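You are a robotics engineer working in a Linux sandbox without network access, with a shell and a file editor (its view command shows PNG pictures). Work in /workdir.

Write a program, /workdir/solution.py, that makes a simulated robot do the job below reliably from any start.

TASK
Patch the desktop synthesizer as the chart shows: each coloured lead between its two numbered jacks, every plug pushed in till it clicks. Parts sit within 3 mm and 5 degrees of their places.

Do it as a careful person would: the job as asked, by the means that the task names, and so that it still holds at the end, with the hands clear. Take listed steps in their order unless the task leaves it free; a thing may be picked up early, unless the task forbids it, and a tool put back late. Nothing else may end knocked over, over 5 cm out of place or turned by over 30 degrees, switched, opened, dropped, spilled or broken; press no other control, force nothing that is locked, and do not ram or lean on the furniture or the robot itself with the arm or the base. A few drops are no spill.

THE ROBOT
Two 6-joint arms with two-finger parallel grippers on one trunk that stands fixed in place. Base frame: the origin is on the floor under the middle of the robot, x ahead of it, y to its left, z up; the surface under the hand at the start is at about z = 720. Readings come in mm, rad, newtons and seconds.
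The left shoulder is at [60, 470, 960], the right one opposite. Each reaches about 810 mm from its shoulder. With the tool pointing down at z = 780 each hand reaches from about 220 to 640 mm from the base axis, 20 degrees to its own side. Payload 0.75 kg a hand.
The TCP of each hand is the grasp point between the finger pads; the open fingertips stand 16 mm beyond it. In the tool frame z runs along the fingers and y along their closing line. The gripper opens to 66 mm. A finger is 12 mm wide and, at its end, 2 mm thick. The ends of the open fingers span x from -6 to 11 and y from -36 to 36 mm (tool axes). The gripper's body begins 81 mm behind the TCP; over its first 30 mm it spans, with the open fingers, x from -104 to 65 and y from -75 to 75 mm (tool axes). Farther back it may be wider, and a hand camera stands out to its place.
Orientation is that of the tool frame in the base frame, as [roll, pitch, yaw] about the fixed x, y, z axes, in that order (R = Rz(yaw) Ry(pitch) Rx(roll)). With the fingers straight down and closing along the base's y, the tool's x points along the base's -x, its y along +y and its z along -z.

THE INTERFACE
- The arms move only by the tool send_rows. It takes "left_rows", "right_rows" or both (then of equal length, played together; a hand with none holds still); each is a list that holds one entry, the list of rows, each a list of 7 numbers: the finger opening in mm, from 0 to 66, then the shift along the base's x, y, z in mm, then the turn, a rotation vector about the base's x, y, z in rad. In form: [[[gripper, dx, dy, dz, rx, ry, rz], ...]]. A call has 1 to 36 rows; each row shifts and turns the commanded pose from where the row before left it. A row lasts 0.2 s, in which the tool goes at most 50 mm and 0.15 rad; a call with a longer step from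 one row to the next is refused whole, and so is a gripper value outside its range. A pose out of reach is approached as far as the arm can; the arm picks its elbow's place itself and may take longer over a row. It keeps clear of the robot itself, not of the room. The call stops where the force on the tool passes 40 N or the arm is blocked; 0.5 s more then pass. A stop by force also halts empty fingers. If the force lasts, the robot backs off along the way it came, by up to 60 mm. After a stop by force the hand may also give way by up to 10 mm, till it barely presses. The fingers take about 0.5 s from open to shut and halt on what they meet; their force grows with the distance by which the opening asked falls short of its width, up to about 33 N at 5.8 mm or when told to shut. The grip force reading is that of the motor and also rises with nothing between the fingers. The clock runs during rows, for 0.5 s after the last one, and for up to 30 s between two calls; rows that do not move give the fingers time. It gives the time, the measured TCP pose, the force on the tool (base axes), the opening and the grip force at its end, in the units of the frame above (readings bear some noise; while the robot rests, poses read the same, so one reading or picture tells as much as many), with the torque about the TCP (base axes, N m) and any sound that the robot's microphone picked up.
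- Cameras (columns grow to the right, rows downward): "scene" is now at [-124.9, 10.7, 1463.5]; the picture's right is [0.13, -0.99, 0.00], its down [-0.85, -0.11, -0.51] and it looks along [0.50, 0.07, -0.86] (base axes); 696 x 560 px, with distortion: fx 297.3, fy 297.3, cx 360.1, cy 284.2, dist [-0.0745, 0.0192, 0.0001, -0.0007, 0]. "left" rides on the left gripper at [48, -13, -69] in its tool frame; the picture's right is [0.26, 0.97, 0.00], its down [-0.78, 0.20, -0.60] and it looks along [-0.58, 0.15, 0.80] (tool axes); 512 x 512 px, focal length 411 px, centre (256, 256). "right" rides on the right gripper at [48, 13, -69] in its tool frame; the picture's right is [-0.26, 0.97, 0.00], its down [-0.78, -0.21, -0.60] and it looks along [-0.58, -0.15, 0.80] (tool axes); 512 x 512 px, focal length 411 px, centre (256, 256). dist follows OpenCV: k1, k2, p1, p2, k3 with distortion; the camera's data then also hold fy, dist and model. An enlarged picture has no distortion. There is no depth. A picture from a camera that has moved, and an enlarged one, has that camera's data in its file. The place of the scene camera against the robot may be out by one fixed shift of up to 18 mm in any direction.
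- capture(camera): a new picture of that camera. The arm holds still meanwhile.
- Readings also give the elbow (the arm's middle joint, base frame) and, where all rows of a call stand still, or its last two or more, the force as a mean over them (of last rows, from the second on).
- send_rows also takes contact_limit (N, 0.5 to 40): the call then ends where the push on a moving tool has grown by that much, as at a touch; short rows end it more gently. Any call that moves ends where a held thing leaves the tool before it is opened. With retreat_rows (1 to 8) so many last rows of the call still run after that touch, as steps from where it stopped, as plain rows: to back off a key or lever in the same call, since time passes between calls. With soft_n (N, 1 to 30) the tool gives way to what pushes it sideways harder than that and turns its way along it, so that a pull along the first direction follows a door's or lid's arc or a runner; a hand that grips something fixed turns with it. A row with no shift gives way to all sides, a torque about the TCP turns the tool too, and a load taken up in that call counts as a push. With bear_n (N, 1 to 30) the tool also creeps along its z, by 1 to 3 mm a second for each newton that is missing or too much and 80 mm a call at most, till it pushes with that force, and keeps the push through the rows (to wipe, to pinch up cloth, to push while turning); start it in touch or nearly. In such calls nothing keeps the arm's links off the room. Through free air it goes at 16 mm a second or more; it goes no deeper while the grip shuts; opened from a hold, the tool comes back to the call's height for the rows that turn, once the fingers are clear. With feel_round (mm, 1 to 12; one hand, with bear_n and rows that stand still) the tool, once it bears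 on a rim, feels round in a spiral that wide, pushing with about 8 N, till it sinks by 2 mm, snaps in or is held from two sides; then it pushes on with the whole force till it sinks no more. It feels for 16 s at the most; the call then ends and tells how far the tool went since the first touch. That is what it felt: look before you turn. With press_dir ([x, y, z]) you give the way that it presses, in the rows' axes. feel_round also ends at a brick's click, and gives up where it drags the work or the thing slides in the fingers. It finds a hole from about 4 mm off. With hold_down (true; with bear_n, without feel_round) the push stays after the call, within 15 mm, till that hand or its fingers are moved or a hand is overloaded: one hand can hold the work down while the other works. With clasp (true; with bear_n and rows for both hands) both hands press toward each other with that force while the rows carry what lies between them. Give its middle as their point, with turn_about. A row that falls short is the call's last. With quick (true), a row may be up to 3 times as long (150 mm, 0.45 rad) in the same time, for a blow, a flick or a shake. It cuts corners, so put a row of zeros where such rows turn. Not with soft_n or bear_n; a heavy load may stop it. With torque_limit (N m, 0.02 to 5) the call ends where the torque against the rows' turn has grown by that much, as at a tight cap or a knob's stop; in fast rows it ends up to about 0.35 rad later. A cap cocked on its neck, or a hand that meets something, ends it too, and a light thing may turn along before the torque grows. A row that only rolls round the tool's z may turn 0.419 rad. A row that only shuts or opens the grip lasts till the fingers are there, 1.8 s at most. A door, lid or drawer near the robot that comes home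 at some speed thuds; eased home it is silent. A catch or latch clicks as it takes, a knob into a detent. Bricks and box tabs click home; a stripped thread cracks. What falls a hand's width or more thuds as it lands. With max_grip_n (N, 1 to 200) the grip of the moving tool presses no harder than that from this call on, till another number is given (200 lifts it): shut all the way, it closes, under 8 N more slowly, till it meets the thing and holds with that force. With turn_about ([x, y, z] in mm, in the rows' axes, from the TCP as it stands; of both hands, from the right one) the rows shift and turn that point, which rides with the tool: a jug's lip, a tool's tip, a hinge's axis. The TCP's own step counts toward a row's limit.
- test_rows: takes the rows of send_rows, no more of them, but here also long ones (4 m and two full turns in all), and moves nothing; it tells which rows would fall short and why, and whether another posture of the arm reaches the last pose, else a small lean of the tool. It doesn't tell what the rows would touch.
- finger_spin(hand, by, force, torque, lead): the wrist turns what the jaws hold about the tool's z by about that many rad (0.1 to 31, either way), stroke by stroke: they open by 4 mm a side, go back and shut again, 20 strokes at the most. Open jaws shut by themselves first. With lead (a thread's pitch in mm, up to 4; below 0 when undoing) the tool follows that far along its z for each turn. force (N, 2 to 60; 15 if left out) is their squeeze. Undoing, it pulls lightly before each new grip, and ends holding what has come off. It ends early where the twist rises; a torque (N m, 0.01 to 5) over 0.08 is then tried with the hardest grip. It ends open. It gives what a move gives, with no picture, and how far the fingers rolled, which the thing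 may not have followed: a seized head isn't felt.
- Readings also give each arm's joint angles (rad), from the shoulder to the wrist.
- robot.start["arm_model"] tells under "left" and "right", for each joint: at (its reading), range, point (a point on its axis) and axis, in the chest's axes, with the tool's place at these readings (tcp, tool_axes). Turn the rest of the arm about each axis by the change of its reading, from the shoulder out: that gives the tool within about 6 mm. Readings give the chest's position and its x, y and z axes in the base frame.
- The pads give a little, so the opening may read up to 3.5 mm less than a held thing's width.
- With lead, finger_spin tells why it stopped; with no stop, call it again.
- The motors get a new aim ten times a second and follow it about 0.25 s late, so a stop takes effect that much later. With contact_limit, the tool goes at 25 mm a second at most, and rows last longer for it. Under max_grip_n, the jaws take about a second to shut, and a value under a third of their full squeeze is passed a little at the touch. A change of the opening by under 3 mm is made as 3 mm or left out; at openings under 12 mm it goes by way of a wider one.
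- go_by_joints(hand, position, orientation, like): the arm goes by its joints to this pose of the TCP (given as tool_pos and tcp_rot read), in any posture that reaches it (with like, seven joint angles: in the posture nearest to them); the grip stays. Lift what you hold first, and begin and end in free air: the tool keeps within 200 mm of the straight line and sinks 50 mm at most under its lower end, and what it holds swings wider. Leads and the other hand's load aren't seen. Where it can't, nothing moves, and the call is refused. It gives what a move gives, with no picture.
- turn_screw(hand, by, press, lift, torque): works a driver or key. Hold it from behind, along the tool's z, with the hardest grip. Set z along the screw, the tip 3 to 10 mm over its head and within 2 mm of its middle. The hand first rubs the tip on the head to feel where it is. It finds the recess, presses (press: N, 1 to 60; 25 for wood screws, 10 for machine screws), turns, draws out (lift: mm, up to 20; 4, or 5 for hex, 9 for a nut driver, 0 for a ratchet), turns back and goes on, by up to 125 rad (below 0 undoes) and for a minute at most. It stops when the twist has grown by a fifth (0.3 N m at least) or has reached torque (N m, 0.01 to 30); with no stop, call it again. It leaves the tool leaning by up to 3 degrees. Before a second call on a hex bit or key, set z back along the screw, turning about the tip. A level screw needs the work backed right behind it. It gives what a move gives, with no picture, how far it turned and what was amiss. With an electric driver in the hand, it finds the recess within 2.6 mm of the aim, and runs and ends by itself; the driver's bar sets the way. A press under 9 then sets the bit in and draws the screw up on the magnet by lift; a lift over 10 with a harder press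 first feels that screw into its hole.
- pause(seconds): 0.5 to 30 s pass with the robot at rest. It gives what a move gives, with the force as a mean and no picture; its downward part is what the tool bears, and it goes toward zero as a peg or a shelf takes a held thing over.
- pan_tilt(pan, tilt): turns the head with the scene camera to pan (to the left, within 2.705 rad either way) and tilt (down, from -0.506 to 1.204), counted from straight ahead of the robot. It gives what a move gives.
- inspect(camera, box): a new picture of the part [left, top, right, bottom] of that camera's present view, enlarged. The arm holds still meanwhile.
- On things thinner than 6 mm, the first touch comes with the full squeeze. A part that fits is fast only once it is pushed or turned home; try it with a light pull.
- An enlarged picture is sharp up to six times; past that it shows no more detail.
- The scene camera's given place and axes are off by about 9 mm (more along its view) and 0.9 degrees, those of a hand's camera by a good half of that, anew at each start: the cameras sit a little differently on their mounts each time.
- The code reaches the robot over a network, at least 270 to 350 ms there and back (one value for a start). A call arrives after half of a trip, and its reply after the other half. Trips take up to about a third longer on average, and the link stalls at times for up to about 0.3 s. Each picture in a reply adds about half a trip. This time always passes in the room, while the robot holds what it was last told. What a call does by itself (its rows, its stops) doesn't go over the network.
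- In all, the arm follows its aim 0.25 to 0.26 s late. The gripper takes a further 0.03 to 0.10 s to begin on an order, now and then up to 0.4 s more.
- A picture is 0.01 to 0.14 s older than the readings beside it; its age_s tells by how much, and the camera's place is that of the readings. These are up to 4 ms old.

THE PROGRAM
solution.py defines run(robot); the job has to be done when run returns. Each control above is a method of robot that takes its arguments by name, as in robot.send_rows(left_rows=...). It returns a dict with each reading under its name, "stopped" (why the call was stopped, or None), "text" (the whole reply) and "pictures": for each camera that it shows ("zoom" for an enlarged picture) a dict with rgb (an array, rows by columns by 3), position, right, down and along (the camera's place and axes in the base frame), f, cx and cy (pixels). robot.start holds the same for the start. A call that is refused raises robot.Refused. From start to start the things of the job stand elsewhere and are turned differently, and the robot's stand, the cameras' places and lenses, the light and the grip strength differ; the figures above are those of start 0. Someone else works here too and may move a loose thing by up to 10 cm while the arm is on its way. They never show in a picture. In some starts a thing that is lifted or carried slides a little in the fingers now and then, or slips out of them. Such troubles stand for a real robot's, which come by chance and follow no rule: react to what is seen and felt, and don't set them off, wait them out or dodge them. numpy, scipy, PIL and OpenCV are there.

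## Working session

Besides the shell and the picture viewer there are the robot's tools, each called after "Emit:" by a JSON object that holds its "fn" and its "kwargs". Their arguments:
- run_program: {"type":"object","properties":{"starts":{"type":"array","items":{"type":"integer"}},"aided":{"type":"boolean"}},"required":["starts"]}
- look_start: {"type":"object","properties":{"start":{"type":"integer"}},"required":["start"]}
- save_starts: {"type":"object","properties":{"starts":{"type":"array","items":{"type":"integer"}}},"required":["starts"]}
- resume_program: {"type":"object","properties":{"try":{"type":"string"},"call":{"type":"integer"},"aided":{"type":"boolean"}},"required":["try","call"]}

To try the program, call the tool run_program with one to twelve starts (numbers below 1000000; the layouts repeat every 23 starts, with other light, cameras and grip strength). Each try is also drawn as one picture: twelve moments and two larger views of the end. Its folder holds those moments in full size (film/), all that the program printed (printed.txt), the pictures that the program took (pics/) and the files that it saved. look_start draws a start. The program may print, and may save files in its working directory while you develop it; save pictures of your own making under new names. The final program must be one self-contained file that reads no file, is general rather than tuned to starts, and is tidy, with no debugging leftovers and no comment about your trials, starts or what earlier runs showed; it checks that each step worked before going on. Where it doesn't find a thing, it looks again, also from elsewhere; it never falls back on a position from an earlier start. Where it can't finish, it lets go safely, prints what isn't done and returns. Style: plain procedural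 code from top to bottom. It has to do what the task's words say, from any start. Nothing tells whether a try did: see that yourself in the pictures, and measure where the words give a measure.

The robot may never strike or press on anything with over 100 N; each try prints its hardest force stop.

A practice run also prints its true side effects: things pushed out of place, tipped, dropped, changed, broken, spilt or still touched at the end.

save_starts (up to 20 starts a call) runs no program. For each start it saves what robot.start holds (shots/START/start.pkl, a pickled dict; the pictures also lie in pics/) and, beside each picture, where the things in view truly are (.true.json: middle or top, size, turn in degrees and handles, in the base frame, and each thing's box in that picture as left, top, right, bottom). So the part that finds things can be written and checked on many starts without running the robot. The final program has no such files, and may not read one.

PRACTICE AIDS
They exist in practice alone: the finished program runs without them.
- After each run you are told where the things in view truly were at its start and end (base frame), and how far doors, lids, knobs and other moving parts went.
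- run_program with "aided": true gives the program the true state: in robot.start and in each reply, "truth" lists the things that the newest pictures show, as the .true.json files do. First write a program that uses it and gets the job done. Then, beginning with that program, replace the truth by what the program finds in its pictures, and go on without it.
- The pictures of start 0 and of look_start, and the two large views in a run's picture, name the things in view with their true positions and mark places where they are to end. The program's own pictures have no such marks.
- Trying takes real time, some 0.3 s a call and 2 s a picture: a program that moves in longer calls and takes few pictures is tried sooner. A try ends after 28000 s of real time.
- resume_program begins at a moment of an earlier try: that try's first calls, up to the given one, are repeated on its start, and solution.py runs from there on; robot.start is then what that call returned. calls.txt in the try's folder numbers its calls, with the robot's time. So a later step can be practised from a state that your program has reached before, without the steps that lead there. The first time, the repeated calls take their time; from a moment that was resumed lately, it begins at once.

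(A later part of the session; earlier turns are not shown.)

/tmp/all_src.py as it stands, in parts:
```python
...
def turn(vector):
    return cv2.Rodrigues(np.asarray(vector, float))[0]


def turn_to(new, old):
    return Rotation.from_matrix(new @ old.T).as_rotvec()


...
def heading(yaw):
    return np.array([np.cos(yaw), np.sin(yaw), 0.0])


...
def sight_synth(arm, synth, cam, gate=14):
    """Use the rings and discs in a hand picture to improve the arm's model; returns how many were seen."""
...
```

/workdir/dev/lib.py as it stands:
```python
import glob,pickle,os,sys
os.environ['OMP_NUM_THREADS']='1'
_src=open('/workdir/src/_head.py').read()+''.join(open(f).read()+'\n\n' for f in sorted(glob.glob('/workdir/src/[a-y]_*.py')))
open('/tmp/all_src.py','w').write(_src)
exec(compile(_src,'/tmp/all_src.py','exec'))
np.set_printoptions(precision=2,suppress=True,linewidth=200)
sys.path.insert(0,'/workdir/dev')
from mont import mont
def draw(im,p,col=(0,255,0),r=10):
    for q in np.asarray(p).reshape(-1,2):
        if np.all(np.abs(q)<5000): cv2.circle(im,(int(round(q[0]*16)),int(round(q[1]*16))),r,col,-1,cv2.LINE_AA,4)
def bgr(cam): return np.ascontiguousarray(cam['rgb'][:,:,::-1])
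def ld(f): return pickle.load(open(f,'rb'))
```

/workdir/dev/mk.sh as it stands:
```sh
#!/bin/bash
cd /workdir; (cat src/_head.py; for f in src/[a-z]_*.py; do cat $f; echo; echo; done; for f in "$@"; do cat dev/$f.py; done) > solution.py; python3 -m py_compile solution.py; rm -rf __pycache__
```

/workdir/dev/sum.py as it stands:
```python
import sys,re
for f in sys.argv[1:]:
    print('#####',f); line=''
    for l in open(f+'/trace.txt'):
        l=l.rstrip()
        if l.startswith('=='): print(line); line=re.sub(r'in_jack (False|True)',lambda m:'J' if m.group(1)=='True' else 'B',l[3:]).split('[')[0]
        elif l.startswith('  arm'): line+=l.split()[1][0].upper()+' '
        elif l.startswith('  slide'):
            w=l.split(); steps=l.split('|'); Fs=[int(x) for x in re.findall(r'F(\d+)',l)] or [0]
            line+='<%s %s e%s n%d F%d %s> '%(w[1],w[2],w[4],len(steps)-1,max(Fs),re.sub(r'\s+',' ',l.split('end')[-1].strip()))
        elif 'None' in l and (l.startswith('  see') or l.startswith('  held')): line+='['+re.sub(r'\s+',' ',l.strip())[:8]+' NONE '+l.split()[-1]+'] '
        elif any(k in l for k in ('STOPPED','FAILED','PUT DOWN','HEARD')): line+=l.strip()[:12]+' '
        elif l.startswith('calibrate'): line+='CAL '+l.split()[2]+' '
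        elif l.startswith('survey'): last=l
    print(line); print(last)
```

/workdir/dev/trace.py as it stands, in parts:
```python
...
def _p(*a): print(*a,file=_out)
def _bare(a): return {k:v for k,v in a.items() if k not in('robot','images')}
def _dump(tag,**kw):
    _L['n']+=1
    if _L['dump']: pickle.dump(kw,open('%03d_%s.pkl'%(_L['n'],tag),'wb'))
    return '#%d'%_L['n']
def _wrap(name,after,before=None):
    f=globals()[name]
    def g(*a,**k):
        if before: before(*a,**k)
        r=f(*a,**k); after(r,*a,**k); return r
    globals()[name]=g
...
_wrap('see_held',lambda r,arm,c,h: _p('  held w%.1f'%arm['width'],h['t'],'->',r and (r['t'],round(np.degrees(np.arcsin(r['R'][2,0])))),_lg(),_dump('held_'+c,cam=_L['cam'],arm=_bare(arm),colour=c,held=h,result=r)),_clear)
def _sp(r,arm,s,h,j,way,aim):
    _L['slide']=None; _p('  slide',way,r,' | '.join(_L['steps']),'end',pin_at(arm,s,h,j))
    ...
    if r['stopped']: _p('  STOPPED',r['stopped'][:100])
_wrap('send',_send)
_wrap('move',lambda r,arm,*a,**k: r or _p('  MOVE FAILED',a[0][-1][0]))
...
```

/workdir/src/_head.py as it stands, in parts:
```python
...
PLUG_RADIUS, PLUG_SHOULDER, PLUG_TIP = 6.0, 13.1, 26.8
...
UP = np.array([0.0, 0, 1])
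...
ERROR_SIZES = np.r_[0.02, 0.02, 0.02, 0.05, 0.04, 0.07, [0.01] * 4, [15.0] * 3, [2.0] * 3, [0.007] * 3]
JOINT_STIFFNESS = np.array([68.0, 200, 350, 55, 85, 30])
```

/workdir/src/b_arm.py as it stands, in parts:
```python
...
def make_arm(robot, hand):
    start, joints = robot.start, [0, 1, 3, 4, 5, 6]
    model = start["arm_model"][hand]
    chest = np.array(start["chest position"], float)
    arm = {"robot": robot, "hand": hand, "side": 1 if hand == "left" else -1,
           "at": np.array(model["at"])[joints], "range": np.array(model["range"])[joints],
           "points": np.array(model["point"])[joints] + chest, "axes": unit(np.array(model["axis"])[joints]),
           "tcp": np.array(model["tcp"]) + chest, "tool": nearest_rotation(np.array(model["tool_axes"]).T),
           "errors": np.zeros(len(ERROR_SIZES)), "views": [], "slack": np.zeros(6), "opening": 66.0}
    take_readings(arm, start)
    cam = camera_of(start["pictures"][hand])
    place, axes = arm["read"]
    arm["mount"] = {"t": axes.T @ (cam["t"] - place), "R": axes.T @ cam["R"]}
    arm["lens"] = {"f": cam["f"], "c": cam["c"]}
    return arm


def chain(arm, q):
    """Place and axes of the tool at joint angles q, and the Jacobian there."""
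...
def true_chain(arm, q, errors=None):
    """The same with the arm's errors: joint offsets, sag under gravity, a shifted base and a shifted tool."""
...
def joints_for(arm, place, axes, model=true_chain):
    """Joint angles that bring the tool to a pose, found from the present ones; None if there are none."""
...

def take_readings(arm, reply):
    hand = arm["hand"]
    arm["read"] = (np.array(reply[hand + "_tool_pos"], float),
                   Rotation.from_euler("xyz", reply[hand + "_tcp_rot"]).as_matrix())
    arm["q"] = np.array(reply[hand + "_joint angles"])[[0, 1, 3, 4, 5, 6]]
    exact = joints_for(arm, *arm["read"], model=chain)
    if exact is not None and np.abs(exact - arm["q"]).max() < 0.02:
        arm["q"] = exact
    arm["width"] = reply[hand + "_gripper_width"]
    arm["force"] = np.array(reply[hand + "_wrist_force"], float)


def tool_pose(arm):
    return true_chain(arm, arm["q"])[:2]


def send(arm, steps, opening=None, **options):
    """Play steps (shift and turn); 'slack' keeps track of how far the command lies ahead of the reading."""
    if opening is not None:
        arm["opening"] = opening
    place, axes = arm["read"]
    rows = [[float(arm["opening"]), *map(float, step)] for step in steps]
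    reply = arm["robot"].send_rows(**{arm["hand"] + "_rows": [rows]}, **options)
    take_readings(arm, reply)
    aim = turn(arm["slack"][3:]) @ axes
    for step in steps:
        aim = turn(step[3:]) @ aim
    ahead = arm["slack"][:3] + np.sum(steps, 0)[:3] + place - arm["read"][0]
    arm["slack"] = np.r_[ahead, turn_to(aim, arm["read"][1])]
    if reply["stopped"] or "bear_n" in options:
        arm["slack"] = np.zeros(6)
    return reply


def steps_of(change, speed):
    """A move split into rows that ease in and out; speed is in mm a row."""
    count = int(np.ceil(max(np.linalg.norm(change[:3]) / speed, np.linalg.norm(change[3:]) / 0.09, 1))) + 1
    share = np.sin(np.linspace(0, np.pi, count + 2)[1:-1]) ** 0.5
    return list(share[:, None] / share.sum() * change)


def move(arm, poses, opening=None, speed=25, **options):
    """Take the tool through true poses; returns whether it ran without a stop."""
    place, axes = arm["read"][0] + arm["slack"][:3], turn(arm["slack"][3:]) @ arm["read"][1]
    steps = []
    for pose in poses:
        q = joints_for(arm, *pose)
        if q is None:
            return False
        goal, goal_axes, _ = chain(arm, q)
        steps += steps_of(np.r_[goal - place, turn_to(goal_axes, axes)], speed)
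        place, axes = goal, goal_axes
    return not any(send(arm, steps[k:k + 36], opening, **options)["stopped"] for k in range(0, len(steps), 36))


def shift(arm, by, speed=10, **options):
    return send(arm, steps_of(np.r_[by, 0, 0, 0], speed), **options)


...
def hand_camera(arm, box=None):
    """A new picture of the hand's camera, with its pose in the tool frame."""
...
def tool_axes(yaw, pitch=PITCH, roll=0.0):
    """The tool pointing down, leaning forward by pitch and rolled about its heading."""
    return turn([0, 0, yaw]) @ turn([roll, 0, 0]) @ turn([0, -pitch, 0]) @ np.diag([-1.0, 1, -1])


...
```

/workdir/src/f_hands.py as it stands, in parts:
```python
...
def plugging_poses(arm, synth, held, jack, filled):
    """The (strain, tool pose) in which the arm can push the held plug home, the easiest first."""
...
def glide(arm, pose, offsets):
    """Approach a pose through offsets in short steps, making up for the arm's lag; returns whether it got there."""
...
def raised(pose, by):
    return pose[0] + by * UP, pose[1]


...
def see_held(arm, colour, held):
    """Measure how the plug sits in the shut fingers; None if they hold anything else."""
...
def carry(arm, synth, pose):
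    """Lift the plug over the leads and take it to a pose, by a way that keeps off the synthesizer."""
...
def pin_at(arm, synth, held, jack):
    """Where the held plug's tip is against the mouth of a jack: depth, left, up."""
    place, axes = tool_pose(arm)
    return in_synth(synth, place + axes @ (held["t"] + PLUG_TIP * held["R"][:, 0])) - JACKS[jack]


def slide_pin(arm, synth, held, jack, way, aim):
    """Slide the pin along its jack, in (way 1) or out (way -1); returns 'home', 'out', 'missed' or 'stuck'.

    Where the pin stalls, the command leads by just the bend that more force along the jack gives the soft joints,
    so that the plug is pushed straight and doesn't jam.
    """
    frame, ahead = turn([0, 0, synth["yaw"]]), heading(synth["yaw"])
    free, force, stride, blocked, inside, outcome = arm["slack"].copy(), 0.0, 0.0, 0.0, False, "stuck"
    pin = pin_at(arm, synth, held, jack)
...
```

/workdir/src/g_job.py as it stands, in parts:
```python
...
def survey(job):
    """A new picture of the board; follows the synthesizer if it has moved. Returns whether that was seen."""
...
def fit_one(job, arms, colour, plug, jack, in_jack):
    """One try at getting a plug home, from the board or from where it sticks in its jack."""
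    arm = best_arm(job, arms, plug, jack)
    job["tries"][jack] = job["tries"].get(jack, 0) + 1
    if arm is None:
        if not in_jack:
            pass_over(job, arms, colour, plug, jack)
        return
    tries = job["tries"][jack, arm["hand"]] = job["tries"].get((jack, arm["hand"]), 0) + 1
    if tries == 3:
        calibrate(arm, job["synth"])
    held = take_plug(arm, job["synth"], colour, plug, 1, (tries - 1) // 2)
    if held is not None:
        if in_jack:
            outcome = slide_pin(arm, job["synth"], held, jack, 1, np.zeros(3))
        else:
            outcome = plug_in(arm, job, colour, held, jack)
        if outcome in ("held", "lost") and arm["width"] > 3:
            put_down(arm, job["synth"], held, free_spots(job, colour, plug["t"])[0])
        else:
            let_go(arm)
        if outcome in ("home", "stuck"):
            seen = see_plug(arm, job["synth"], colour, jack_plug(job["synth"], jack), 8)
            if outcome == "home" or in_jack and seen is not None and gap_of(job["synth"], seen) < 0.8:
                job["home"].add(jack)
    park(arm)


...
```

```bash
cd /workdir && grep slide runs/025_start102/trace.txt | cut -c1-700 | head -30; cat runs/027_start101/calls.txt | head -20; cat dev/k7.py
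```

```text
  slide 1 home elbow 2.12 [-1.7  0.1 -0.7] | 1.2 0.4 -0.8 F10 | 2.5 0.2 -0.3 F12 | 4.0 0.2 -0.5 F10 | 4.5 0.1 -0.2 F13 | 5.8 -0.3 -0.4 F15 | 8.1 -0.3 -0.3 F13 | 8.3 -0.3 -0.4 F12 | 8.6 -0.1 -0.4 F20 | 8.9 -0.2 -0.3 F20 | 9.9 -0.4 -0.4 F21 | 10.1 -0.3 -0.5 F22 | 10.2 -0.4 -0.2 F27 | 10.7 -0.6 -0.1 F29 | 13.0 -0.7 0.3 F25 | 14.4 -0.8 0.2 F30 snap | 14.3 -0.1 -0.0 F5 end [14.3 -0.1 -0. ]
  slide 1 home elbow 1.87 [-1.6  1.2 -0.7] | 1.5 0.9 0.6 F6 | 2.8 -0.1 0.1 F12 | 4.3 -0.0 -0.1 F11 | 4.6 -0.1 -0.1 F16 | 6.6 -0.2 0.1 F15 | 8.6 -0.3 -0.0 F21 | 8.8 -0.2 -0.0 F20 | 9.4 -0.3 -0.1 F23 | 9.8 -0.3 -0.1 F26 | 10.5 -0.3 -0.1 F27 | 10.6 -0.2 -0.1 F29 | 11.2 -0.4 0.0 F27 | 12.5 -0.5 0.2 F28 | 13.7 -0.5 -0.1 F29 snap | 13.7 0.2 -0.2 F5 end [13.7  0.2 -0.2]
  slide 1 missed elbow 1.30 [-1.2 -0.8 -1.1] | 1.4 -0.6 -0.3 F16 | 1.5 -0.6 -0.6 F15 | 1.6 -0.8 -0.7 F22 | 1.3 -0.7 -0.9 F15 end [ 1.3 -0.7 -0.9]
  slide -1 out elbow 1.29 [ 1.3 -0.7 -0.9] | 1.6 -0.5 -0.5 F1 | -0.5 -0.1 -3.3 F10 | -2.2 0.0 -4.1 F11 | -5.5 -0.1 -5.8 F14 end [-5.5 -0.1 -5.8]
  slide 1 missed elbow 1.30 [-0.9 -1.6 -0.9] | 0.5 -2.2 -1.2 F16 | 0.4 -2.7 -1.5 F17 | 0.2 -2.7 -1.6 F18 | 0.2 -2.5 -2.0 F16 end [ 0.2 -2.5 -2. ]
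  slide -1 out elbow 1.28 [ 0.2 -2.5 -2. ] | 0.1 -3.0 -1.7 F7 | -1.9 -0.4 -4.9 F11 | -4.9 -1.1 -5.9 F13 end [-4.9 -1.1 -5.9]
  slide 1 missed elbow 1.45 [-1.3 -0.1  0.3] | 1.3 -0.3 0.2 F13 | 1.6 -0.7 0.2 F16 | 1.8 -0.7 -0.2 F22 | 1.8 -0.6 -0.2 F18 end [ 1.8 -0.6 -0.2]
  slide -1 out elbow 1.43 [ 1.8 -0.6 -0.2] | 1.8 -0.5 -0.3 F2 | 0.2 -1.0 -1.6 F9 | -2.8 -0.3 -3.7 F12 | -5.5 0.7 -6.0 F13 end [-5.5  0.7 -6. ]
  slide 1 missed elbow 1.45 [-1.9 -0.9 -1.8] | -0.1 -0.2 -2.2 F13 | 0.1 -1.3 -2.9 F15 | 0.2 -1.7 -2.8 F17 | 0.5 -1.7 -2.7 F7 end [ 0.5 -1.7 -2.7]
  slide -1 out elbow 1.44 [ 0.5 -1.7 -2.7] | 0.2 -2.8 -2.9 F5 | -1.5 0.1 -5.5 F9 | -4.9 1.5 -8.2 F14 end [-4.9  1.5 -8.2]
  slide 1 missed elbow 1.11 [-0.6  0.5 -0.6] | 1.1 -0.0 -0.1 F18 | 1.2 -0.3 -0.1 F21 | 1.2 -0.3 -0.1 F16 | 1.1 -0.6 -0.2 F15 end [ 1.1 -0.6 -0.2]
  slide -1 out elbow 1.10 [ 1.1 -0.6 -0.2] | 1.0 -0.5 -0.4 F8 | -2.1 2.4 -6.7 F14 | -4.2 2.5 -7.3 F13 end [-4.2  2.5 -7.3]
  slide 1 missed elbow 1.40 [-0.9  0.9 -0.4] | 0.5 0.4 -1.3 F16 | 0.6 0.3 -1.4 F20 | 0.6 0.5 -1.4 F18 | 0.4 0.7 -1.5 F13 end [ 0.4  0.7 -1.5]
  slide -1 out elbow 1.39 [ 0.4  0.7 -1.5] | 0.6 0.8 -1.3 F7 | -0.9 -0.1 -4.8 F11 | -3.2 -0.7 -6.0 F14 | -6.5 -1.5 -7.7 F18 end [-6.5 -1.5 -7.7]
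  slide 1 missed elbow 1.41 [-1.   0.7 -0.5] | 0.2 1.9 -1.3 F13 | 0.2 2.1 -1.6 F18 | 0.2 2.4 -1.9 F15 | 0.1 3.6 -1.7 F12 end [ 0.1  3.6 -1.7]
  slide -1 out elbow 1.39 [ 0.1  3.6 -1.7] | 0.1 3.9 -1.7 F5 | -2.4 0.5 -5.9 F13 | -3.8 -1.1 -7.8 F16 | -7.7 -0.3 -7.9 F15 end [-7.7 -0.3 -7.9]
  slide 1 home elbow 1.55 [0.2 0.2 0.9] | 1.8 0.2 0.4 F14 | 2.8 0.7 0.6 F16 | 4.6 0.4 0.4 F15 | 6.5 0.4 0.4 F19 | 7.7 0.2 0.2 F18 | 8.3 0.3 0.6 F18 | 8.9 0.3 0.7 F14 | 9.5 0.0 0.5 F21 | 9.9 0.2 0.5 F20 | 11.2 0.0 0.6 F25 | 12.1 0.2 0.6 F26 | 12.5 0.1 0.4 F25 | 14.6 -0.1 0.5 F22 snap | 14.4 0.4 0.3 F4 end [14.4  0.4  0.3]
  slide 1 stuck elbow 1.12 [-2.2  1.3 -0.1] | 0.9 0.4 -0.3 F20 | 1.6 0.5 -0.2 F21 | 1.8 0.5 -0.3 F24 | 3.1 0.6 -0.1 F21 | 3.6 1.2 -1.3 F21 | 5.9 0.8 -1.2 F30 | 7.3 0.9 -1.2 F32 | 7.6 0.9 -1.2 F26 | 7.9 0.7 -1.0 F35 | 7.8 0.7 -1.5 F13 end [ 7.8  0.7 -1.5]
  slide -1 stuck elbow 1.08 [ 7.8  0.7 -1.5] | 7.7 0.7 -1.7 F8 | 7.7 0.8 -1.7 F4 | 7.5 1.0 -1.6 F14 | 7.5 1.1 -1.6 F11 | 7.3 1.1 -1.7 F10 | 7.4 1.0 -1.9 F18 end [ 7.4  1.  -1.9]
  slide 1 home elbow 1.30 [ 6.5 -0.1 -0.2] | 6.5 -0.0 -0.2 F19 | 6.9 -0.2 -0.6 F16 | 7.1 -0.2 -0.5 F21 | 7.7 -0.4 0.1 F11 | 7.9 -0.5 0.1 F20 | 8.2 -0.6 0.1 F24 | 8.7 -0.5 0.1 F30 | 9.3 -0.9 -0.3 F33 | 12.0 -0.6 0.3 F29 | 13.4 -0.7 0.3 F32 snap | 13.5 0.0 0.0 F15 end [13.5  0.   0. ]
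  slide 1 missed elbow 1.55 [-1.4  1.4 -0.3] | 1.0 0.4 -0.9 F13 | 1.3 0.3 -0.7 F16 | 1.5 0.4 -0.9 F19 | 1.4 0.5 -0.9 F12 end [ 1.4  0.5 -0.9]
  slide -1 out elbow 1.53 [ 1.4  0.5 -0.9] | 1.4 0.5 -0.9 F3 | 1.6 0.5 -1.3 F9 | -1.2 -0.2 -4.0 F10 | -4.1 -0.0 -5.2 F12 end [-4.1 -0.  -5.2]
  slide 1 missed elbow 1.52 [-1.4  1.9 -0.4] | -0.4 3.2 -0.8 F15 | -0.3 3.1 -0.9 F17 | -0.2 3.6 -1.6 F18 | -0.5 4.8 -1.9 F16 end [-0.5  4.8 -1.9]
  slide -1 out elbow 1.51 [-0.5  4.8 -1.9] | -0.5 4.8 -2.0 F8 | -1.7 0.7 -6.0 F13 | -4.9 -1.1 -8.5 F18 end [-4.9 -1.1 -8.5]
  slide 1 home elbow 1.67 [-1.5  0.5  0.1] | 0.7 1.6 0.8 F14 | 2.3 1.0 0.5 F14 | 3.5 0.9 0.3 F11 | 4.2 0.7 0.7 F11 | 4.9 0.6 0.2 F17 | 7.0 0.1 0.6 F16 | 8.4 0.3 0.5 F22 | 9.1 0.3 0.4 F17 | 9.1 0.4 0.3 F20 | 10.1 0.3 0.5 F24 | 10.2 0.3 0.5 F26 | 11.2 0.0 0.4 F29 | 12.2 0.2 0.6 F31 | 13.4 0.1 0.4 F29 snap | 13.2 0.7 0.3 F4 end [13.2  0.7  0.3]
  slide 1 home elbow 2.04 [-0.9  0.9 -0.6] | 1.8 0.8 -0.4 F9 | 3.5 0.6 0.3 F12 | 4.8 0.2 -0.2 F12 | 5.0 0.3 -0.2 F18 | 8.6 0.3 0.3 F14 | 8.8 0.3 0.2 F16 | 9.3 0.3 -0.1 F18 | 9.4 0.2 -0.1 F20 | 10.3 -0.3 0.2 F21 | 10.5 -0.2 0.2 F22 | 11.0 -0.0 0.1 F29 | 11.5 0.2 0.3 F27 | 13.6 0.1 0.4 F24 | 14.1 0.1 0.1 F26 snap | 14.2 0.5 -0.1 F4 end [14.2  0.5 -0.1]
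  slide 1 missed elbow 1.15 [-2.2 -1.  -0.3] | 0.7 -1.2 0.4 F18 | 1.5 -0.9 -0.3 F19 | 1.5 -1.0 -0.4 F23 | 1.3 -1.3 -0.7 F26 | 1.2 -1.1 -0.7 F19 end [ 1.2 -1.1 -0.7]
  slide -1 out elbow 1.12 [ 1.2 -1.1 -0.7] | 1.2 -1.1 -0.6 F2 | -0.2 0.2 -4.0 F10 | -2.5 1.0 -6.0 F15 | -5.2 0.5 -6.8 F18 end [-5.2  0.5 -6.8]
  slide 1 missed elbow 1.13 [-0.8 -1.6 -0.8] | 0.1 -2.4 -0.6 F19 | 0.1 -2.9 -0.9 F18 | 0.2 -3.2 -0.8 F19 end [ 0.2 -3.2 -0.8]
  slide -1 out elbow 1.12 [ 0.2 -3.2 -0.8] | 0.1 -3.3 -0.4 F5 | -2.1 -0.1 -4.8 F12 | -4.0 -0.8 -5.5 F11 end [-4.  -0.8 -5.5]
1 2.8 s send_rows
2 5.2 s send_rows
3 10.1 s send_rows
4 11.4 s send_rows
5 12.7 s send_rows
6 14.0 s send_rows
7 15.2 s send_rows
8 16.5 s send_rows
9 17.8 s send_rows
10 19.1 s send_rows
11 20.4 s send_rows
12 21.6 s send_rows
13 22.9 s send_rows
14 24.1 s send_rows
15 25.5 s send_rows
16 26.9 s send_rows
17 28.1 s send_rows
18 29.4 s send_rows
19 30.7 s send_rows
20 32.0 s send_rows
exec(open('/workdir/dev/lib.py').read())
f5=lambda v,f='%5.1f':' '.join(f%x for x in v)
for arm,log in ld('runs/026_start101/fric.pkl'):
    Q=np.array([l['q'] for l in log]); mv=np.diff(Q,axis=0,prepend=Q[:1])*1000
    Js=[chain(arm,q)[2].copy() for q in Q]
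    dq=np.array([np.linalg.solve(J,l['slack']) for J,l in zip(Js,log)])*1000
    F=np.array([l['F'] for l in log]); T=np.array([l['T'] for l in log])
    for J in Js: J[:3]/=1000
    G=np.array([np.linalg.inv(J.T) for J in Js])
    print(arm['hand'],Q[0]); print(G[0])
    def states(sig):
        s=np.zeros(6); S=[]
        for m in mv: s=s+(np.sign(m)-s)*(1-np.exp(-np.abs(m)/sig)); S.append(s)
        return np.array(S)
    for name,X in [('dq',dq)]+[('s%.1f'%g,states(g)) for g in (0.2,0.5,1,2,4)]+[('both',np.c_[dq,states(0.5)])]:
        n=X.shape[1]; A=np.concatenate([-G[:,:3,np.arange(n)%6]*X[:,None,:],np.tile(np.eye(3),(len(Q),1,1))],2)[1:].reshape(-1,n+3)
        c=np.linalg.lstsq(A,F[1:].ravel(),rcond=None)[0]; r=(A@c-F[1:].ravel()).reshape(-1,3)
        print(name,f5(c,'%.3f'),'rms',r.std(0))
    S=states(0.5)
    for k in range(3):
        A=np.c_[S,np.ones(len(S))]; c=np.linalg.lstsq(A,T[:,k],rcond=None)[0]; print('T',k,c,(A@c-T[:,k]).std())
    print('axes',Js[0][3:].T)
```

```bash
cd /workdir && python3 - <<'EOF'
import re
def sub(path, old, new):
    s=open(path).read(); assert s.count(old)==1,(path,old,s.count(old)); open(path,'w').write(s.replace(old,new))
sub('src/_head.py','JOINT_STIFFNESS = np.array([68.0, 200, 350, 55, 85, 30])\n','''# How stiff each joint is (N m a radian), and how far its aim must lead to overcome its friction (rad).
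JOINT_STIFFNESS = np.array([68.0, 200, 350, 55, 85, 30])
JOINT_FRICTION = np.array([0.003, 0.013, 0.009, 0.003, 0.006, 0.004])
''')
sub('src/b_arm.py','''"slack": np.zeros(6), "opening": 66.0}
''','''"slack": np.zeros(6), "opening": 66.0,
           "drift": np.zeros(6), "clicks": 0}
''')
sub('src/b_arm.py','''    place, axes = arm["read"]
    rows = ''','''    (place, axes), before = arm["read"], arm["q"]
    rows = ''')
sub('src/b_arm.py','''    take_readings(arm, reply)
    aim = turn''','''    take_readings(arm, reply)
    arm["drift"] = np.clip(arm["drift"] + (arm["q"] - before) / 0.001, -1, 1)
    arm["clicks"] += any(word in str(reply.get("heard")) for word in ("snap", "click"))
    aim = turn''')
sub('src/b_arm.py','''    place, axes = arm["read"][0] + arm["slack"][:3], turn(arm["slack"][3:]) @ arm["read"][1]
    steps = []
''','''    steps, (place, axes) = [], commanded_pose(arm)
''')
sub('src/b_arm.py','''def send(arm, steps''','''def commanded_pose(arm):
    return arm["read"][0] + arm["slack"][:3], turn(arm["slack"][3:]) @ arm["read"][1]


def send(arm, steps''')
sub('src/b_arm.py','''def shift(arm, by, speed=10, **options):
    return send(arm, steps_of(np.r_[by, 0, 0, 0], speed), **options)
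''','''def bend_joints(arm, change):
    """Shift the aim of each joint by a small angle; returns whether that ran without a stop."""
    place, axes = commanded_pose(arm)
    q = joints_for(arm, place, axes, model=chain)
    if q is None:
        return False
    goal, goal_axes, _ = chain(arm, q + change)
    return not send(arm, steps_of(np.r_[goal - place, turn_to(goal_axes, axes)], 25))["stopped"]
''')
s=open('src/f_hands.py').read()
i=s.index('def slide_pin(')
s=s[:i]+'''def pin_jacobian(arm, synth, held):
    """How the held plug's tip shifts and turns, in the synthesizer's axes, with each joint."""
    _, axes, jacobian = true_chain(arm, arm["q"])
    tip, frame = axes @ (held["t"] + PLUG_TIP * held["R"][:, 0]), turn([0, 0, -synth["yaw"]])
    return np.vstack([frame @ (jacobian[:3] + np.cross(jacobian[3:].T, tip).T), frame @ jacobian[3:]])


def joint_steps(jacobian, twist, moving):
    """The turns of the moving joints that come nearest to a twist of the tip; a roll about the pin matters little."""
    weights = np.array([1, 1, 0.5, 0.5, 40, 40])
    return np.linalg.lstsq(weights[:, None] * jacobian * moving, weights * twist, rcond=1e-6)[0]


def push_pin(arm, synth, held, jack, aim):
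    """Slide the pin into its jack and push till it clicks; returns 'home', 'missed' or 'stuck'.

    Where the pin stalls, each joint's aim leads by just the bend that more force along the jack gives it, so that
    the plug is pushed straight. The friction of a stretched arm would use up the force that the robot allows, so
    there shoulder and elbow stand still once the pin is in, and the other joints push.
    """
    pin, clicks, moving = pin_at(arm, synth, held, jack), arm["clicks"], np.ones(6)
    depth, stride, force, inside, lead = pin[0], 0.0, 0.0, False, np.zeros(6)
    for _ in range(32):
        short, depth = stride - (pin[0] - depth), pin[0]
        jacobian, change = pin_jacobian(arm, synth, held), np.zeros(6)
        if not inside and depth > 2.8:
            aim, inside = pin, True
            moving[1:3] = arm["q"][2] > 1.65
            change = JOINT_FRICTION * (np.sign(joint_steps(jacobian, np.eye(6)[0], moving).round(6)) - arm["drift"])
        more = max(np.clip(3 * short / max(stride, 1), -2, 3), -force) if depth > -0.8 else 0.0
        force, stride = force + more, 2.2 if depth < 7 else 1.0
        if force > (26 if inside else 12 if depth > 1 else 7) or depth > 19:
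            break
        bend = jacobian[0] * more / 1000 / JOINT_STIFFNESS
        along = tool_pose(arm)[1] @ held["R"][:, 0] @ turn([0, 0, synth["yaw"]])
        twist = np.r_[stride - short * (depth > -0.8), 0.5 * (aim - pin)[1:] * [not inside, moving[1] or not inside],
                      np.clip(0.5 * np.cross(along, [1, 0, 0]), -0.03, 0.03)]
        lead += bend
        if not bend_joints(arm, change + bend + joint_steps(jacobian, twist, moving)):
            lead[:] = 0
            break
        pin = pin_at(arm, synth, held, jack)
        if arm["clicks"] > clicks:
            break
    bend_joints(arm, -lead)
    return "home" if arm["clicks"] > clicks and pin[0] > 8 else "stuck" if inside else "missed"


def plug_in(arm, job, colour, held, jack):
    """Take the held plug to its jack and push it home; returns 'home', 'stuck', 'lost' or 'held'."""
    side = arm["side"]
    for attempt, (inward, upward) in enumerate([(0.2, 0.4), (0.2, 0.4), (0.2, 1.5), (1.3, 0.4), (-0.9, 0.4), (0.2, -0.7)]):
        synth = job["synth"]
        ahead, poses = heading(synth["yaw"]), plugging_poses(arm, synth, held, jack, job["home"])
        if not poses:
            return "held"
        choice = attempt // 3 % len(poses)
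        pose = poses[choice][1]
        look = raised((pose[0] - 4 * ahead, pose[1]), 68)
        if attempt == 0:
            carry(arm, synth, look)
        else:
            move(arm, [(pose[0] - 38 * ahead + 12 * UP, pose[1]), look], speed=15)
        held = see_held(arm, colour, held)
        if held is None:
            return "lost"
        if sight_synth(arm, synth, hand_camera(arm)) < 2 and survey(job) and job["synth"] is not synth:
            continue
        poses = plugging_poses(arm, synth, held, jack, job["home"]) or poses
        aim = np.array([0, -inward * side, upward])
        pose = poses[min(choice, len(poses) - 1)][1]
        way = [(24, 12), (18, 8), (13, 4.5), (9, 2.2), (6, 0.8), (3.5, 0.2), (1, 0)]
        offsets = [turn([0, 0, synth["yaw"]]) @ (aim + [PLUG_SHOULDER - PLUG_TIP - back, 0, up]) for back, up in way]
        if move(arm, [(pose[0] + offsets[0], pose[1])], speed=15) and glide(arm, pose, offsets):
            outcome = push_pin(arm, synth, held, jack, aim)
            if outcome != "missed":
                return outcome
    return "held"
'''
open('src/f_hands.py','w').write(s)
sub('src/g_job.py','slide_pin(arm, job["synth"], held, jack, 1, np.zeros(3))','push_pin(arm, job["synth"], held, jack, np.zeros(3))')
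s=open('dev/trace.py').read()
i=s.index('def _sp('); j=s.index("_wrap('send',_send)")
s=s[:i]+'''def _sp(r,arm,s,h,j,aim):
    _L['slide']=None; _p('  slide 1',r,' | '.join(_L['steps']),'end',pin_at(arm,s,h,j)); _dump('push',log=_L['plog'],arm=_bare(arm),synth=s,held=h,jack=j)
def _sb(arm,s,h,j,aim): _L.update(slide=(s,h,j),plog=[dict(q=arm['q'],aim=commanded_pose(arm),F=arm['force'],drift=arm['drift'])],steps=['elbow %.2f %s'%(arm['q'][2],pin_at(arm,s,h,j))])
_wrap('push_pin',_sp,_sb)
def _send(r,arm,*a,**k):
    if _L.get('slide'):
        import sys; fr=sys._getframe(3).f_locals
        _L['plog'].append(dict(q=arm['q'],aim=commanded_pose(arm),F=arm['force'],force=fr.get('force'),drift=arm['drift']))
        _L['steps'].append('%.1f %.1f %.1f f%d F%d'%(*pin_at(arm,*_L['slide']),fr.get('force',-1),np.linalg.norm(arm['force']))+(' '+str(r['heard']) if r.get('heard') else ''))
    elif r.get('heard'): _p('  HEARD',r['heard'])
    if r['stopped']: _p('  STOPPED',r['stopped'][:100])
'''+s[j:]
open('dev/trace.py','w').write(s)
open('dev/hard.py','w').write('''

_fj=find_job
def find_job(robot):
    job=_fj(robot); job['chart']={j:c for j,c in job['chart'].items() if c in ('green','red')}; return job
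_fo=fit_one
def fit_one(job,arms,c,p,j,ij):
    _fo(job,arms,c,p,j,ij)
    if job['tries'][j]>=3: job['tries'][j]=7
''')
s=open('dev/sum.py').read()
s=s.replace("line+='<%s %s e%s n%d F%d %s> '%(w[1],w[2],w[4],len(steps)-1,max(Fs),","line+='<%s e%s n%d f%d F%d %s> '%(w[2],w[4],len(steps)-1,max([int(x) for x in re.findall(r' f(\\d+)',l)] or [0]),max(Fs),")
open('dev/sum.py','w').write(s)
EOF
grep -n "shift(" src/*.py; cat > dev/k8.py <<'EOF'
exec(open('/workdir/dev/lib.py').read())
for f in sorted(glob.glob('runs/025_start101/*_look.pkl'))[::9]:
    d=ld(f); arm=d['arm']; held=dict(t=np.array([1,0,10.]),R=tool_axes(0).T)
    J=pin_jacobian(arm,d['synth'],held)
    a=joint_steps(J,np.eye(6)[0],np.ones(6)); b=joint_steps(J,np.eye(6)[0],np.array([1,0,0,1,1,1]))
    print(arm['hand'],'%.2f'%arm['q'][2],a*1000,b*1000,J@b*[1,1,1,57,57,57],J[0]/JOINT_STIFFNESS)
EOF
python3 dev/k8.py; dev/mk.sh trace hard
```

```text
right 1.61 [-1.31  2.25 -4.03  1.1   1.34 -2.42] [-3.73  0.    0.    7.85 -5.84 -6.82] [ 1.  -0.   0.   0.4  0.   0. ] [-3.99 -0.5  -0.82 -1.78 -1.52  0.  ]
left 0.89 [-1.29  3.39 -6.54  0.79  2.88 -2.1 ] [-2.79  0.    0.    5.33 -4.03 -3.6 ] [ 1.    0.    0.07 -0.31  0.04 -0.01] [-6.45 -0.43 -0.52 -2.45 -1.44  0.  ]
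left 0.89 [-1.2   3.76 -7.24  0.32  3.55 -1.08] [-2.69  0.    0.    5.82 -3.24 -4.41] [ 0.98  0.02  0.3  -0.31  0.01 -0.  ] [-6.51 -0.44 -0.55 -2.21 -1.8   0.  ]
left 1.42 [-1.24  2.45 -4.53  0.75  1.96 -1.86] [-3.96  0.   -0.   10.33 -4.53 -8.91] [ 0.99  0.    0.13 -0.43  0.06 -0.01] [-4.88 -0.53 -0.76 -1.75 -1.76  0.01]
```

Emit:
{"fn": "run_program", "kwargs": {"starts": [101,102,1,13,20,14], "aided": true}}

```text
start 101: the program ran to its end; ended at 386 s after 260 calls; force stops 3, the hardest at 40 N; side effects: none; picture: runs/028_start101/film.png
truly, at the start (base frame, mm): yellow synth plug middle [454.0, 322.0, 754.0], turned -90.0 degrees; yellow synth plug middle [454.0, 258.0, 754.0], turned -90.0 degrees; red synth plug middle [454.0, 82.0, 754.0], turned -90.0 degrees; red synth plug middle [454.0, 18.0, 754.0], turned -90.0 degrees; blue synth plug middle [454.0, 202.0, 754.0], turned -90.0 degrees; blue synth plug middle [454.0, 138.0, 754.0], turned -90.0 degrees; green synth plug middle [454.0, -158.0, 754.0], turned -90.0 degrees; green synth plug middle [454.0, -222.0, 754.0], turned -90.0 degrees; orange synth plug middle [454.0, -38.0, 754.0], turned -90.0 degrees; orange synth plug middle [454.0, -102.0, 754.0], turned -90.0 degrees; purple synth plug middle [454.0, -398.0, 754.0], turned -90.0 degrees; purple synth plug middle [454.0, -462.0, 754.0], turned -90.0 degrees; white synth plug middle [454.0, -278.0, 754.0], turned -90.0 degrees; white synth plug middle [454.0, -342.0, 754.0], turned -90.0 degrees; red synth lead middle [369.0, 50.0, 751.0]; blue synth lead middle [369.0, 170.0, 751.0]
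truly, at the end (base frame, mm): yellow synth plug middle [454.0, 322.0, 754.0], turned -90.0 degrees; yellow synth plug middle [454.0, 258.0, 754.0], turned -90.0 degrees; red synth plug middle [516.0, 85.0, 778.0], turned -91.0 degrees; red synth plug middle [513.0, 1.0, 778.0], turned -91.0 degrees; blue synth plug middle [454.0, 202.0, 754.0], turned -90.0 degrees; blue synth plug middle [454.0, 138.0, 754.0], turned -90.0 degrees; green synth plug middle [510.0, -27.0, 777.0], turned -89.0 degrees; green synth plug middle [513.0, -167.0, 778.0], turned -91.0 degrees; orange synth plug middle [454.0, -38.0, 754.0], turned -90.0 degrees; orange synth plug middle [454.0, -102.0, 754.0], turned -90.0 degrees; purple synth plug middle [454.0, -398.0, 754.0], turned -90.0 degrees; purple synth plug middle [454.0, -462.0, 754.0], turned -90.0 degrees; white synth plug middle [454.0, -278.0, 754.0], turned -90.0 degrees; white synth plug middle [454.0, -342.0, 754.0], turned -90.0 degrees; purple synth lead middle [369.0, -430.0, 751.0]; white synth lead middle [370.0, -310.0, 751.0]
red 3 home
red 6 home
green 7 NOT HOME
green 7 NOT HOME
green 12 home
green 7 NOT HOME
Not done: the green plug is not home in jack 7.

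start 102: the program ran to its end; ended at 303 s after 211 calls; force stops 0; side effects: none; picture: runs/028_start102/film.png
truly, at the start (base frame, mm): yellow synth plug middle [354.0, 272.0, 754.0], turned -90.0 degrees; yellow synth plug middle [354.0, 208.0, 754.0], turned -90.0 degrees; red synth plug middle [354.0, 32.0, 754.0], turned -90.0 degrees; red synth plug middle [354.0, -32.0, 754.0], turned -90.0 degrees; blue synth plug middle [354.0, 152.0, 754.0], turned -90.0 degrees; blue synth plug middle [354.0, 88.0, 754.0], turned -90.0 degrees; green synth plug middle [354.0, -208.0, 754.0], turned -90.0 degrees; green synth plug middle [354.0, -272.0, 754.0], turned -90.0 degrees; orange synth plug middle [354.0, -88.0, 754.0], turned -90.0 degrees; orange synth plug middle [354.0, -152.0, 754.0], turned -90.0 degrees; purple synth plug middle [354.0, -448.0, 754.0], turned -90.0 degrees; purple synth plug middle [354.0, -512.0, 754.0], turned -90.0 degrees; white synth plug middle [354.0, -328.0, 754.0], turned -90.0 degrees; white synth plug middle [354.0, -392.0, 754.0], turned -90.0 degrees; blue synth lead middle [269.0, 120.0, 751.0]; red synth lead middle [269.0, 0.0, 751.0]
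truly, at the end (base frame, mm): yellow synth plug middle [354.0, 272.0, 754.0], turned -90.0 degrees; yellow synth plug middle [354.0, 208.0, 754.0], turned -90.0 degrees; red synth plug middle [411.0, 34.0, 778.0], turned -90.0 degrees; red synth plug middle [412.0, -50.0, 778.0], turned -90.0 degrees; blue synth plug middle [354.0, 152.0, 754.0], turned -90.0 degrees; blue synth plug middle [354.0, 88.0, 754.0], turned -90.0 degrees; green synth plug middle [411.0, -78.0, 778.0], turned -90.0 degrees; green synth plug middle [412.0, -218.0, 777.0], turned -89.0 degrees; orange synth plug middle [354.0, -88.0, 754.0], turned -90.0 degrees; orange synth plug middle [354.0, -152.0, 754.0], turned -90.0 degrees; purple synth plug middle [354.0, -448.0, 754.0], turned -90.0 degrees; purple synth plug middle [354.0, -512.0, 754.0], turned -90.0 degrees; white synth plug middle [354.0, -328.0, 754.0], turned -90.0 degrees; white synth plug middle [354.0, -392.0, 754.0], turned -90.0 degrees; purple synth lead middle [269.0, -480.0, 751.0]; white synth lead middle [270.0, -360.0, 751.0]
red 3 home
red 6 home
green 7 home
green 12 home
All leads are patched and every plug has clicked home.

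start 1: the program ran to its end; ended at 333 s after 236 calls; force stops 0; side effects: none; picture: runs/028_start1/film.png
truly, at the start (base frame, mm): yellow synth plug middle [454.0, 422.0, 754.0], turned -90.0 degrees; yellow synth plug middle [454.0, 358.0, 754.0], turned -90.0 degrees; red synth plug middle [454.0, 182.0, 754.0], turned -90.0 degrees; red synth plug middle [454.0, 118.0, 754.0], turned -90.0 degrees; blue synth plug middle [454.0, 302.0, 754.0], turned -90.0 degrees; blue synth plug middle [454.0, 238.0, 754.0], turned -90.0 degrees; green synth plug middle [454.0, -58.0, 754.0], turned -90.0 degrees; green synth plug middle [454.0, -122.0, 754.0], turned -90.0 degrees; orange synth plug middle [454.0, 62.0, 754.0], turned -90.0 degrees; orange synth plug middle [454.0, -2.0, 754.0], turned -90.0 degrees; purple synth plug middle [454.0, -298.0, 754.0], turned -90.0 degrees; purple synth plug middle [454.0, -362.0, 754.0], turned -90.0 degrees; white synth plug middle [454.0, -178.0, 754.0], turned -90.0 degrees; white synth plug middle [454.0, -242.0, 754.0], turned -90.0 degrees; green synth lead middle [370.0, -90.0, 751.0]; blue synth lead middle [369.0, 270.0, 751.0]
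truly, at the end (base frame, mm): yellow synth plug middle [454.0, 422.0, 754.0], turned -90.0 degrees; yellow synth plug middle [454.0, 358.0, 754.0], turned -90.0 degrees; red synth plug middle [511.0, 184.0, 778.0], turned -90.0 degrees; red synth plug middle [512.0, 100.0, 778.0], turned -90.0 degrees; blue synth plug middle [454.0, 302.0, 754.0], turned -90.0 degrees; blue synth plug middle [454.0, 238.0, 754.0], turned -90.0 degrees; green synth plug middle [512.0, 72.0, 778.0], turned -90.0 degrees; green synth plug middle [512.0, -68.0, 778.0], turned -90.0 degrees; orange synth plug middle [454.0, 62.0, 754.0], turned -90.0 degrees; orange synth plug middle [454.0, -2.0, 754.0], turned -90.0 degrees; purple synth plug middle [454.0, -298.0, 754.0], turned -90.0 degrees; purple synth plug middle [454.0, -362.0, 754.0], turned -90.0 degrees; white synth plug middle [454.0, -178.0, 754.0], turned -90.0 degrees; white synth plug middle [454.0, -242.0, 754.0], turned -90.0 degrees; yellow synth lead middle [369.0, 390.0, 751.0]; purple synth lead middle [369.0, -330.0, 751.0]
green 7 NOT HOME
green 7 home
green 12 home
red 3 home
red 6 home
All leads are patched and every plug has clicked home.

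start 13: the program ran to its end; ended at 340 s after 243 calls; force stops 0; side effects: none; picture: runs/028_start13/film.png
truly, at the start (base frame, mm): yellow synth plug middle [454.0, 222.0, 754.0], turned -90.0 degrees; yellow synth plug middle [454.0, 158.0, 754.0], turned -90.0 degrees; red synth plug middle [454.0, -18.0, 754.0], turned -90.0 degrees; red synth plug middle [454.0, -82.0, 754.0], turned -90.0 degrees; blue synth plug middle [454.0, 102.0, 754.0], turned -90.0 degrees; blue synth plug middle [454.0, 38.0, 754.0], turned -90.0 degrees; green synth plug middle [454.0, -258.0, 754.0], turned -90.0 degrees; green synth plug middle [454.0, -322.0, 754.0], turned -90.0 degrees; orange synth plug middle [454.0, -138.0, 754.0], turned -90.0 degrees; orange synth plug middle [454.0, -202.0, 754.0], turned -90.0 degrees; purple synth plug middle [454.0, -498.0, 754.0], turned -90.0 degrees; purple synth plug middle [454.0, -562.0, 754.0], turned -90.0 degrees; white synth plug middle [454.0, -378.0, 754.0], turned -90.0 degrees; white synth plug middle [454.0, -442.0, 754.0], turned -90.0 degrees; blue synth lead middle [369.0, 70.0, 751.0]; red synth lead middle [369.0, -50.0, 751.0]
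truly, at the end (base frame, mm): yellow synth plug middle [455.0, 222.0, 754.0], turned -90.0 degrees; yellow synth plug middle [455.0, 158.0, 754.0], turned -90.0 degrees; red synth plug middle [512.0, -16.0, 778.0], turned -90.0 degrees; red synth plug middle [511.0, -100.0, 778.0], turned -90.0 degrees; blue synth plug middle [454.0, 102.0, 754.0], turned -90.0 degrees; blue synth plug middle [454.0, 38.0, 754.0], turned -90.0 degrees; green synth plug middle [512.0, -128.0, 778.0], turned -90.0 degrees; green synth plug middle [510.0, -268.0, 778.0], turned -90.0 degrees; orange synth plug middle [454.0, -138.0, 754.0], turned -90.0 degrees; orange synth plug middle [454.0, -202.0, 754.0], turned -90.0 degrees; purple synth plug middle [454.0, -498.0, 754.0], turned -90.0 degrees; purple synth plug middle [454.0, -562.0, 754.0], turned -90.0 degrees; white synth plug middle [454.0, -378.0, 754.0], turned -90.0 degrees; white synth plug middle [454.0, -442.0, 754.0], turned -90.0 degrees; white synth lead middle [370.0, -410.0, 751.0]; purple synth lead middle [369.0, -530.0, 751.0]
red 3 NOT HOME
red 3 home
red 6 home
green 7 home
green 12 home
All leads are patched and every plug has clicked home.

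start 20: the program ran to its end; ended at 349 s after 240 calls; force stops 0; side effects: none; picture: runs/028_start20/film.png
truly, at the start (base frame, mm): yellow synth plug middle [454.0, 372.0, 754.0], turned -90.0 degrees; yellow synth plug middle [454.0, 308.0, 754.0], turned -90.0 degrees; red synth plug middle [454.0, 132.0, 754.0], turned -90.0 degrees; red synth plug middle [454.0, 68.0, 754.0], turned -90.0 degrees; blue synth plug middle [454.0, 252.0, 754.0], turned -90.0 degrees; blue synth plug middle [454.0, 188.0, 754.0], turned -90.0 degrees; green synth plug middle [454.0, -108.0, 754.0], turned -90.0 degrees; green synth plug middle [454.0, -172.0, 754.0], turned -90.0 degrees; orange synth plug middle [454.0, 12.0, 754.0], turned -90.0 degrees; orange synth plug middle [454.0, -52.0, 754.0], turned -90.0 degrees; purple synth plug middle [454.0, -348.0, 754.0], turned -90.0 degrees; purple synth plug middle [454.0, -412.0, 754.0], turned -90.0 degrees; white synth plug middle [454.0, -228.0, 754.0], turned -90.0 degrees; white synth plug middle [454.0, -292.0, 754.0], turned -90.0 degrees; red synth lead middle [369.0, 100.0, 751.0]; blue synth lead middle [369.0, 220.0, 751.0]
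truly, at the end (base frame, mm): yellow synth plug middle [454.0, 372.0, 754.0], turned -90.0 degrees; yellow synth plug middle [454.0, 308.0, 754.0], turned -90.0 degrees; red synth plug middle [511.0, 134.0, 778.0], turned -90.0 degrees; red synth plug middle [512.0, 50.0, 778.0], turned -90.0 degrees; blue synth plug middle [454.0, 252.0, 754.0], turned -90.0 degrees; blue synth plug middle [454.0, 188.0, 754.0], turned -90.0 degrees; green synth plug middle [512.0, 22.0, 778.0], turned -89.0 degrees; green synth plug middle [511.0, -118.0, 778.0], turned -90.0 degrees; orange synth plug middle [454.0, 12.0, 754.0], turned -90.0 degrees; orange synth plug middle [454.0, -52.0, 754.0], turned -90.0 degrees; purple synth plug middle [454.0, -348.0, 754.0], turned -90.0 degrees; purple synth plug middle [454.0, -412.0, 754.0], turned -90.0 degrees; white synth plug middle [454.0, -228.0, 754.0], turned -90.0 degrees; white synth plug middle [454.0, -292.0, 754.0], turned -90.0 degrees; purple synth lead middle [369.0, -380.0, 751.0]; yellow synth lead middle [369.0, 340.0, 751.0]
red 3 home
red 6 home
green 7 NOT HOME
green 7 home
green 12 home
All leads are patched and every plug has clicked home.

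start 14: the program ran to its end; ended at 306 s after 213 calls; force stops 0; side effects: none; picture: runs/028_start14/film.png
truly, at the start (base frame, mm): yellow synth plug middle [404.0, 422.0, 754.0], turned -90.0 degrees; yellow synth plug middle [404.0, 358.0, 754.0], turned -90.0 degrees; red synth plug middle [404.0, 182.0, 754.0], turned -90.0 degrees; red synth plug middle [404.0, 118.0, 754.0], turned -90.0 degrees; blue synth plug middle [404.0, 302.0, 754.0], turned -90.0 degrees; blue synth plug middle [404.0, 238.0, 754.0], turned -90.0 degrees; green synth plug middle [404.0, -58.0, 754.0], turned -90.0 degrees; green synth plug middle [404.0, -122.0, 754.0], turned -90.0 degrees; orange synth plug middle [404.0, 62.0, 754.0], turned -90.0 degrees; orange synth plug middle [404.0, -2.0, 754.0], turned -90.0 degrees; purple synth plug middle [404.0, -298.0, 754.0], turned -90.0 degrees; purple synth plug middle [404.0, -362.0, 754.0], turned -90.0 degrees; white synth plug middle [404.0, -178.0, 754.0], turned -90.0 degrees; white synth plug middle [404.0, -242.0, 754.0], turned -90.0 degrees; red synth lead middle [319.0, 150.0, 751.0]; blue synth lead middle [319.0, 270.0, 751.0]
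truly, at the end (base frame, mm): yellow synth plug middle [404.0, 422.0, 754.0], turned -90.0 degrees; yellow synth plug middle [404.0, 358.0, 754.0], turned -90.0 degrees; red synth plug middle [461.0, 184.0, 778.0], turned -90.0 degrees; red synth plug middle [462.0, 100.0, 778.0], turned -90.0 degrees; blue synth plug middle [404.0, 302.0, 754.0], turned -90.0 degrees; blue synth plug middle [404.0, 238.0, 754.0], turned -90.0 degrees; green synth plug middle [462.0, 72.0, 778.0], turned -90.0 degrees; green synth plug middle [462.0, -68.0, 778.0], turned -90.0 degrees; orange synth plug middle [404.0, 62.0, 754.0], turned -90.0 degrees; orange synth plug middle [404.0, -2.0, 754.0], turned -90.0 degrees; purple synth plug middle [404.0, -298.0, 754.0], turned -90.0 degrees; purple synth plug middle [404.0, -362.0, 754.0], turned -90.0 degrees; white synth plug middle [404.0, -178.0, 754.0], turned -90.0 degrees; white synth plug middle [404.0, -242.0, 754.0], turned -90.0 degrees; yellow synth lead middle [319.0, 390.0, 751.0]; purple synth lead middle [319.0, -330.0, 751.0]
green 7 home
green 12 home
red 3 home
red 6 home
All leads are patched and every plug has clicked home.
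```

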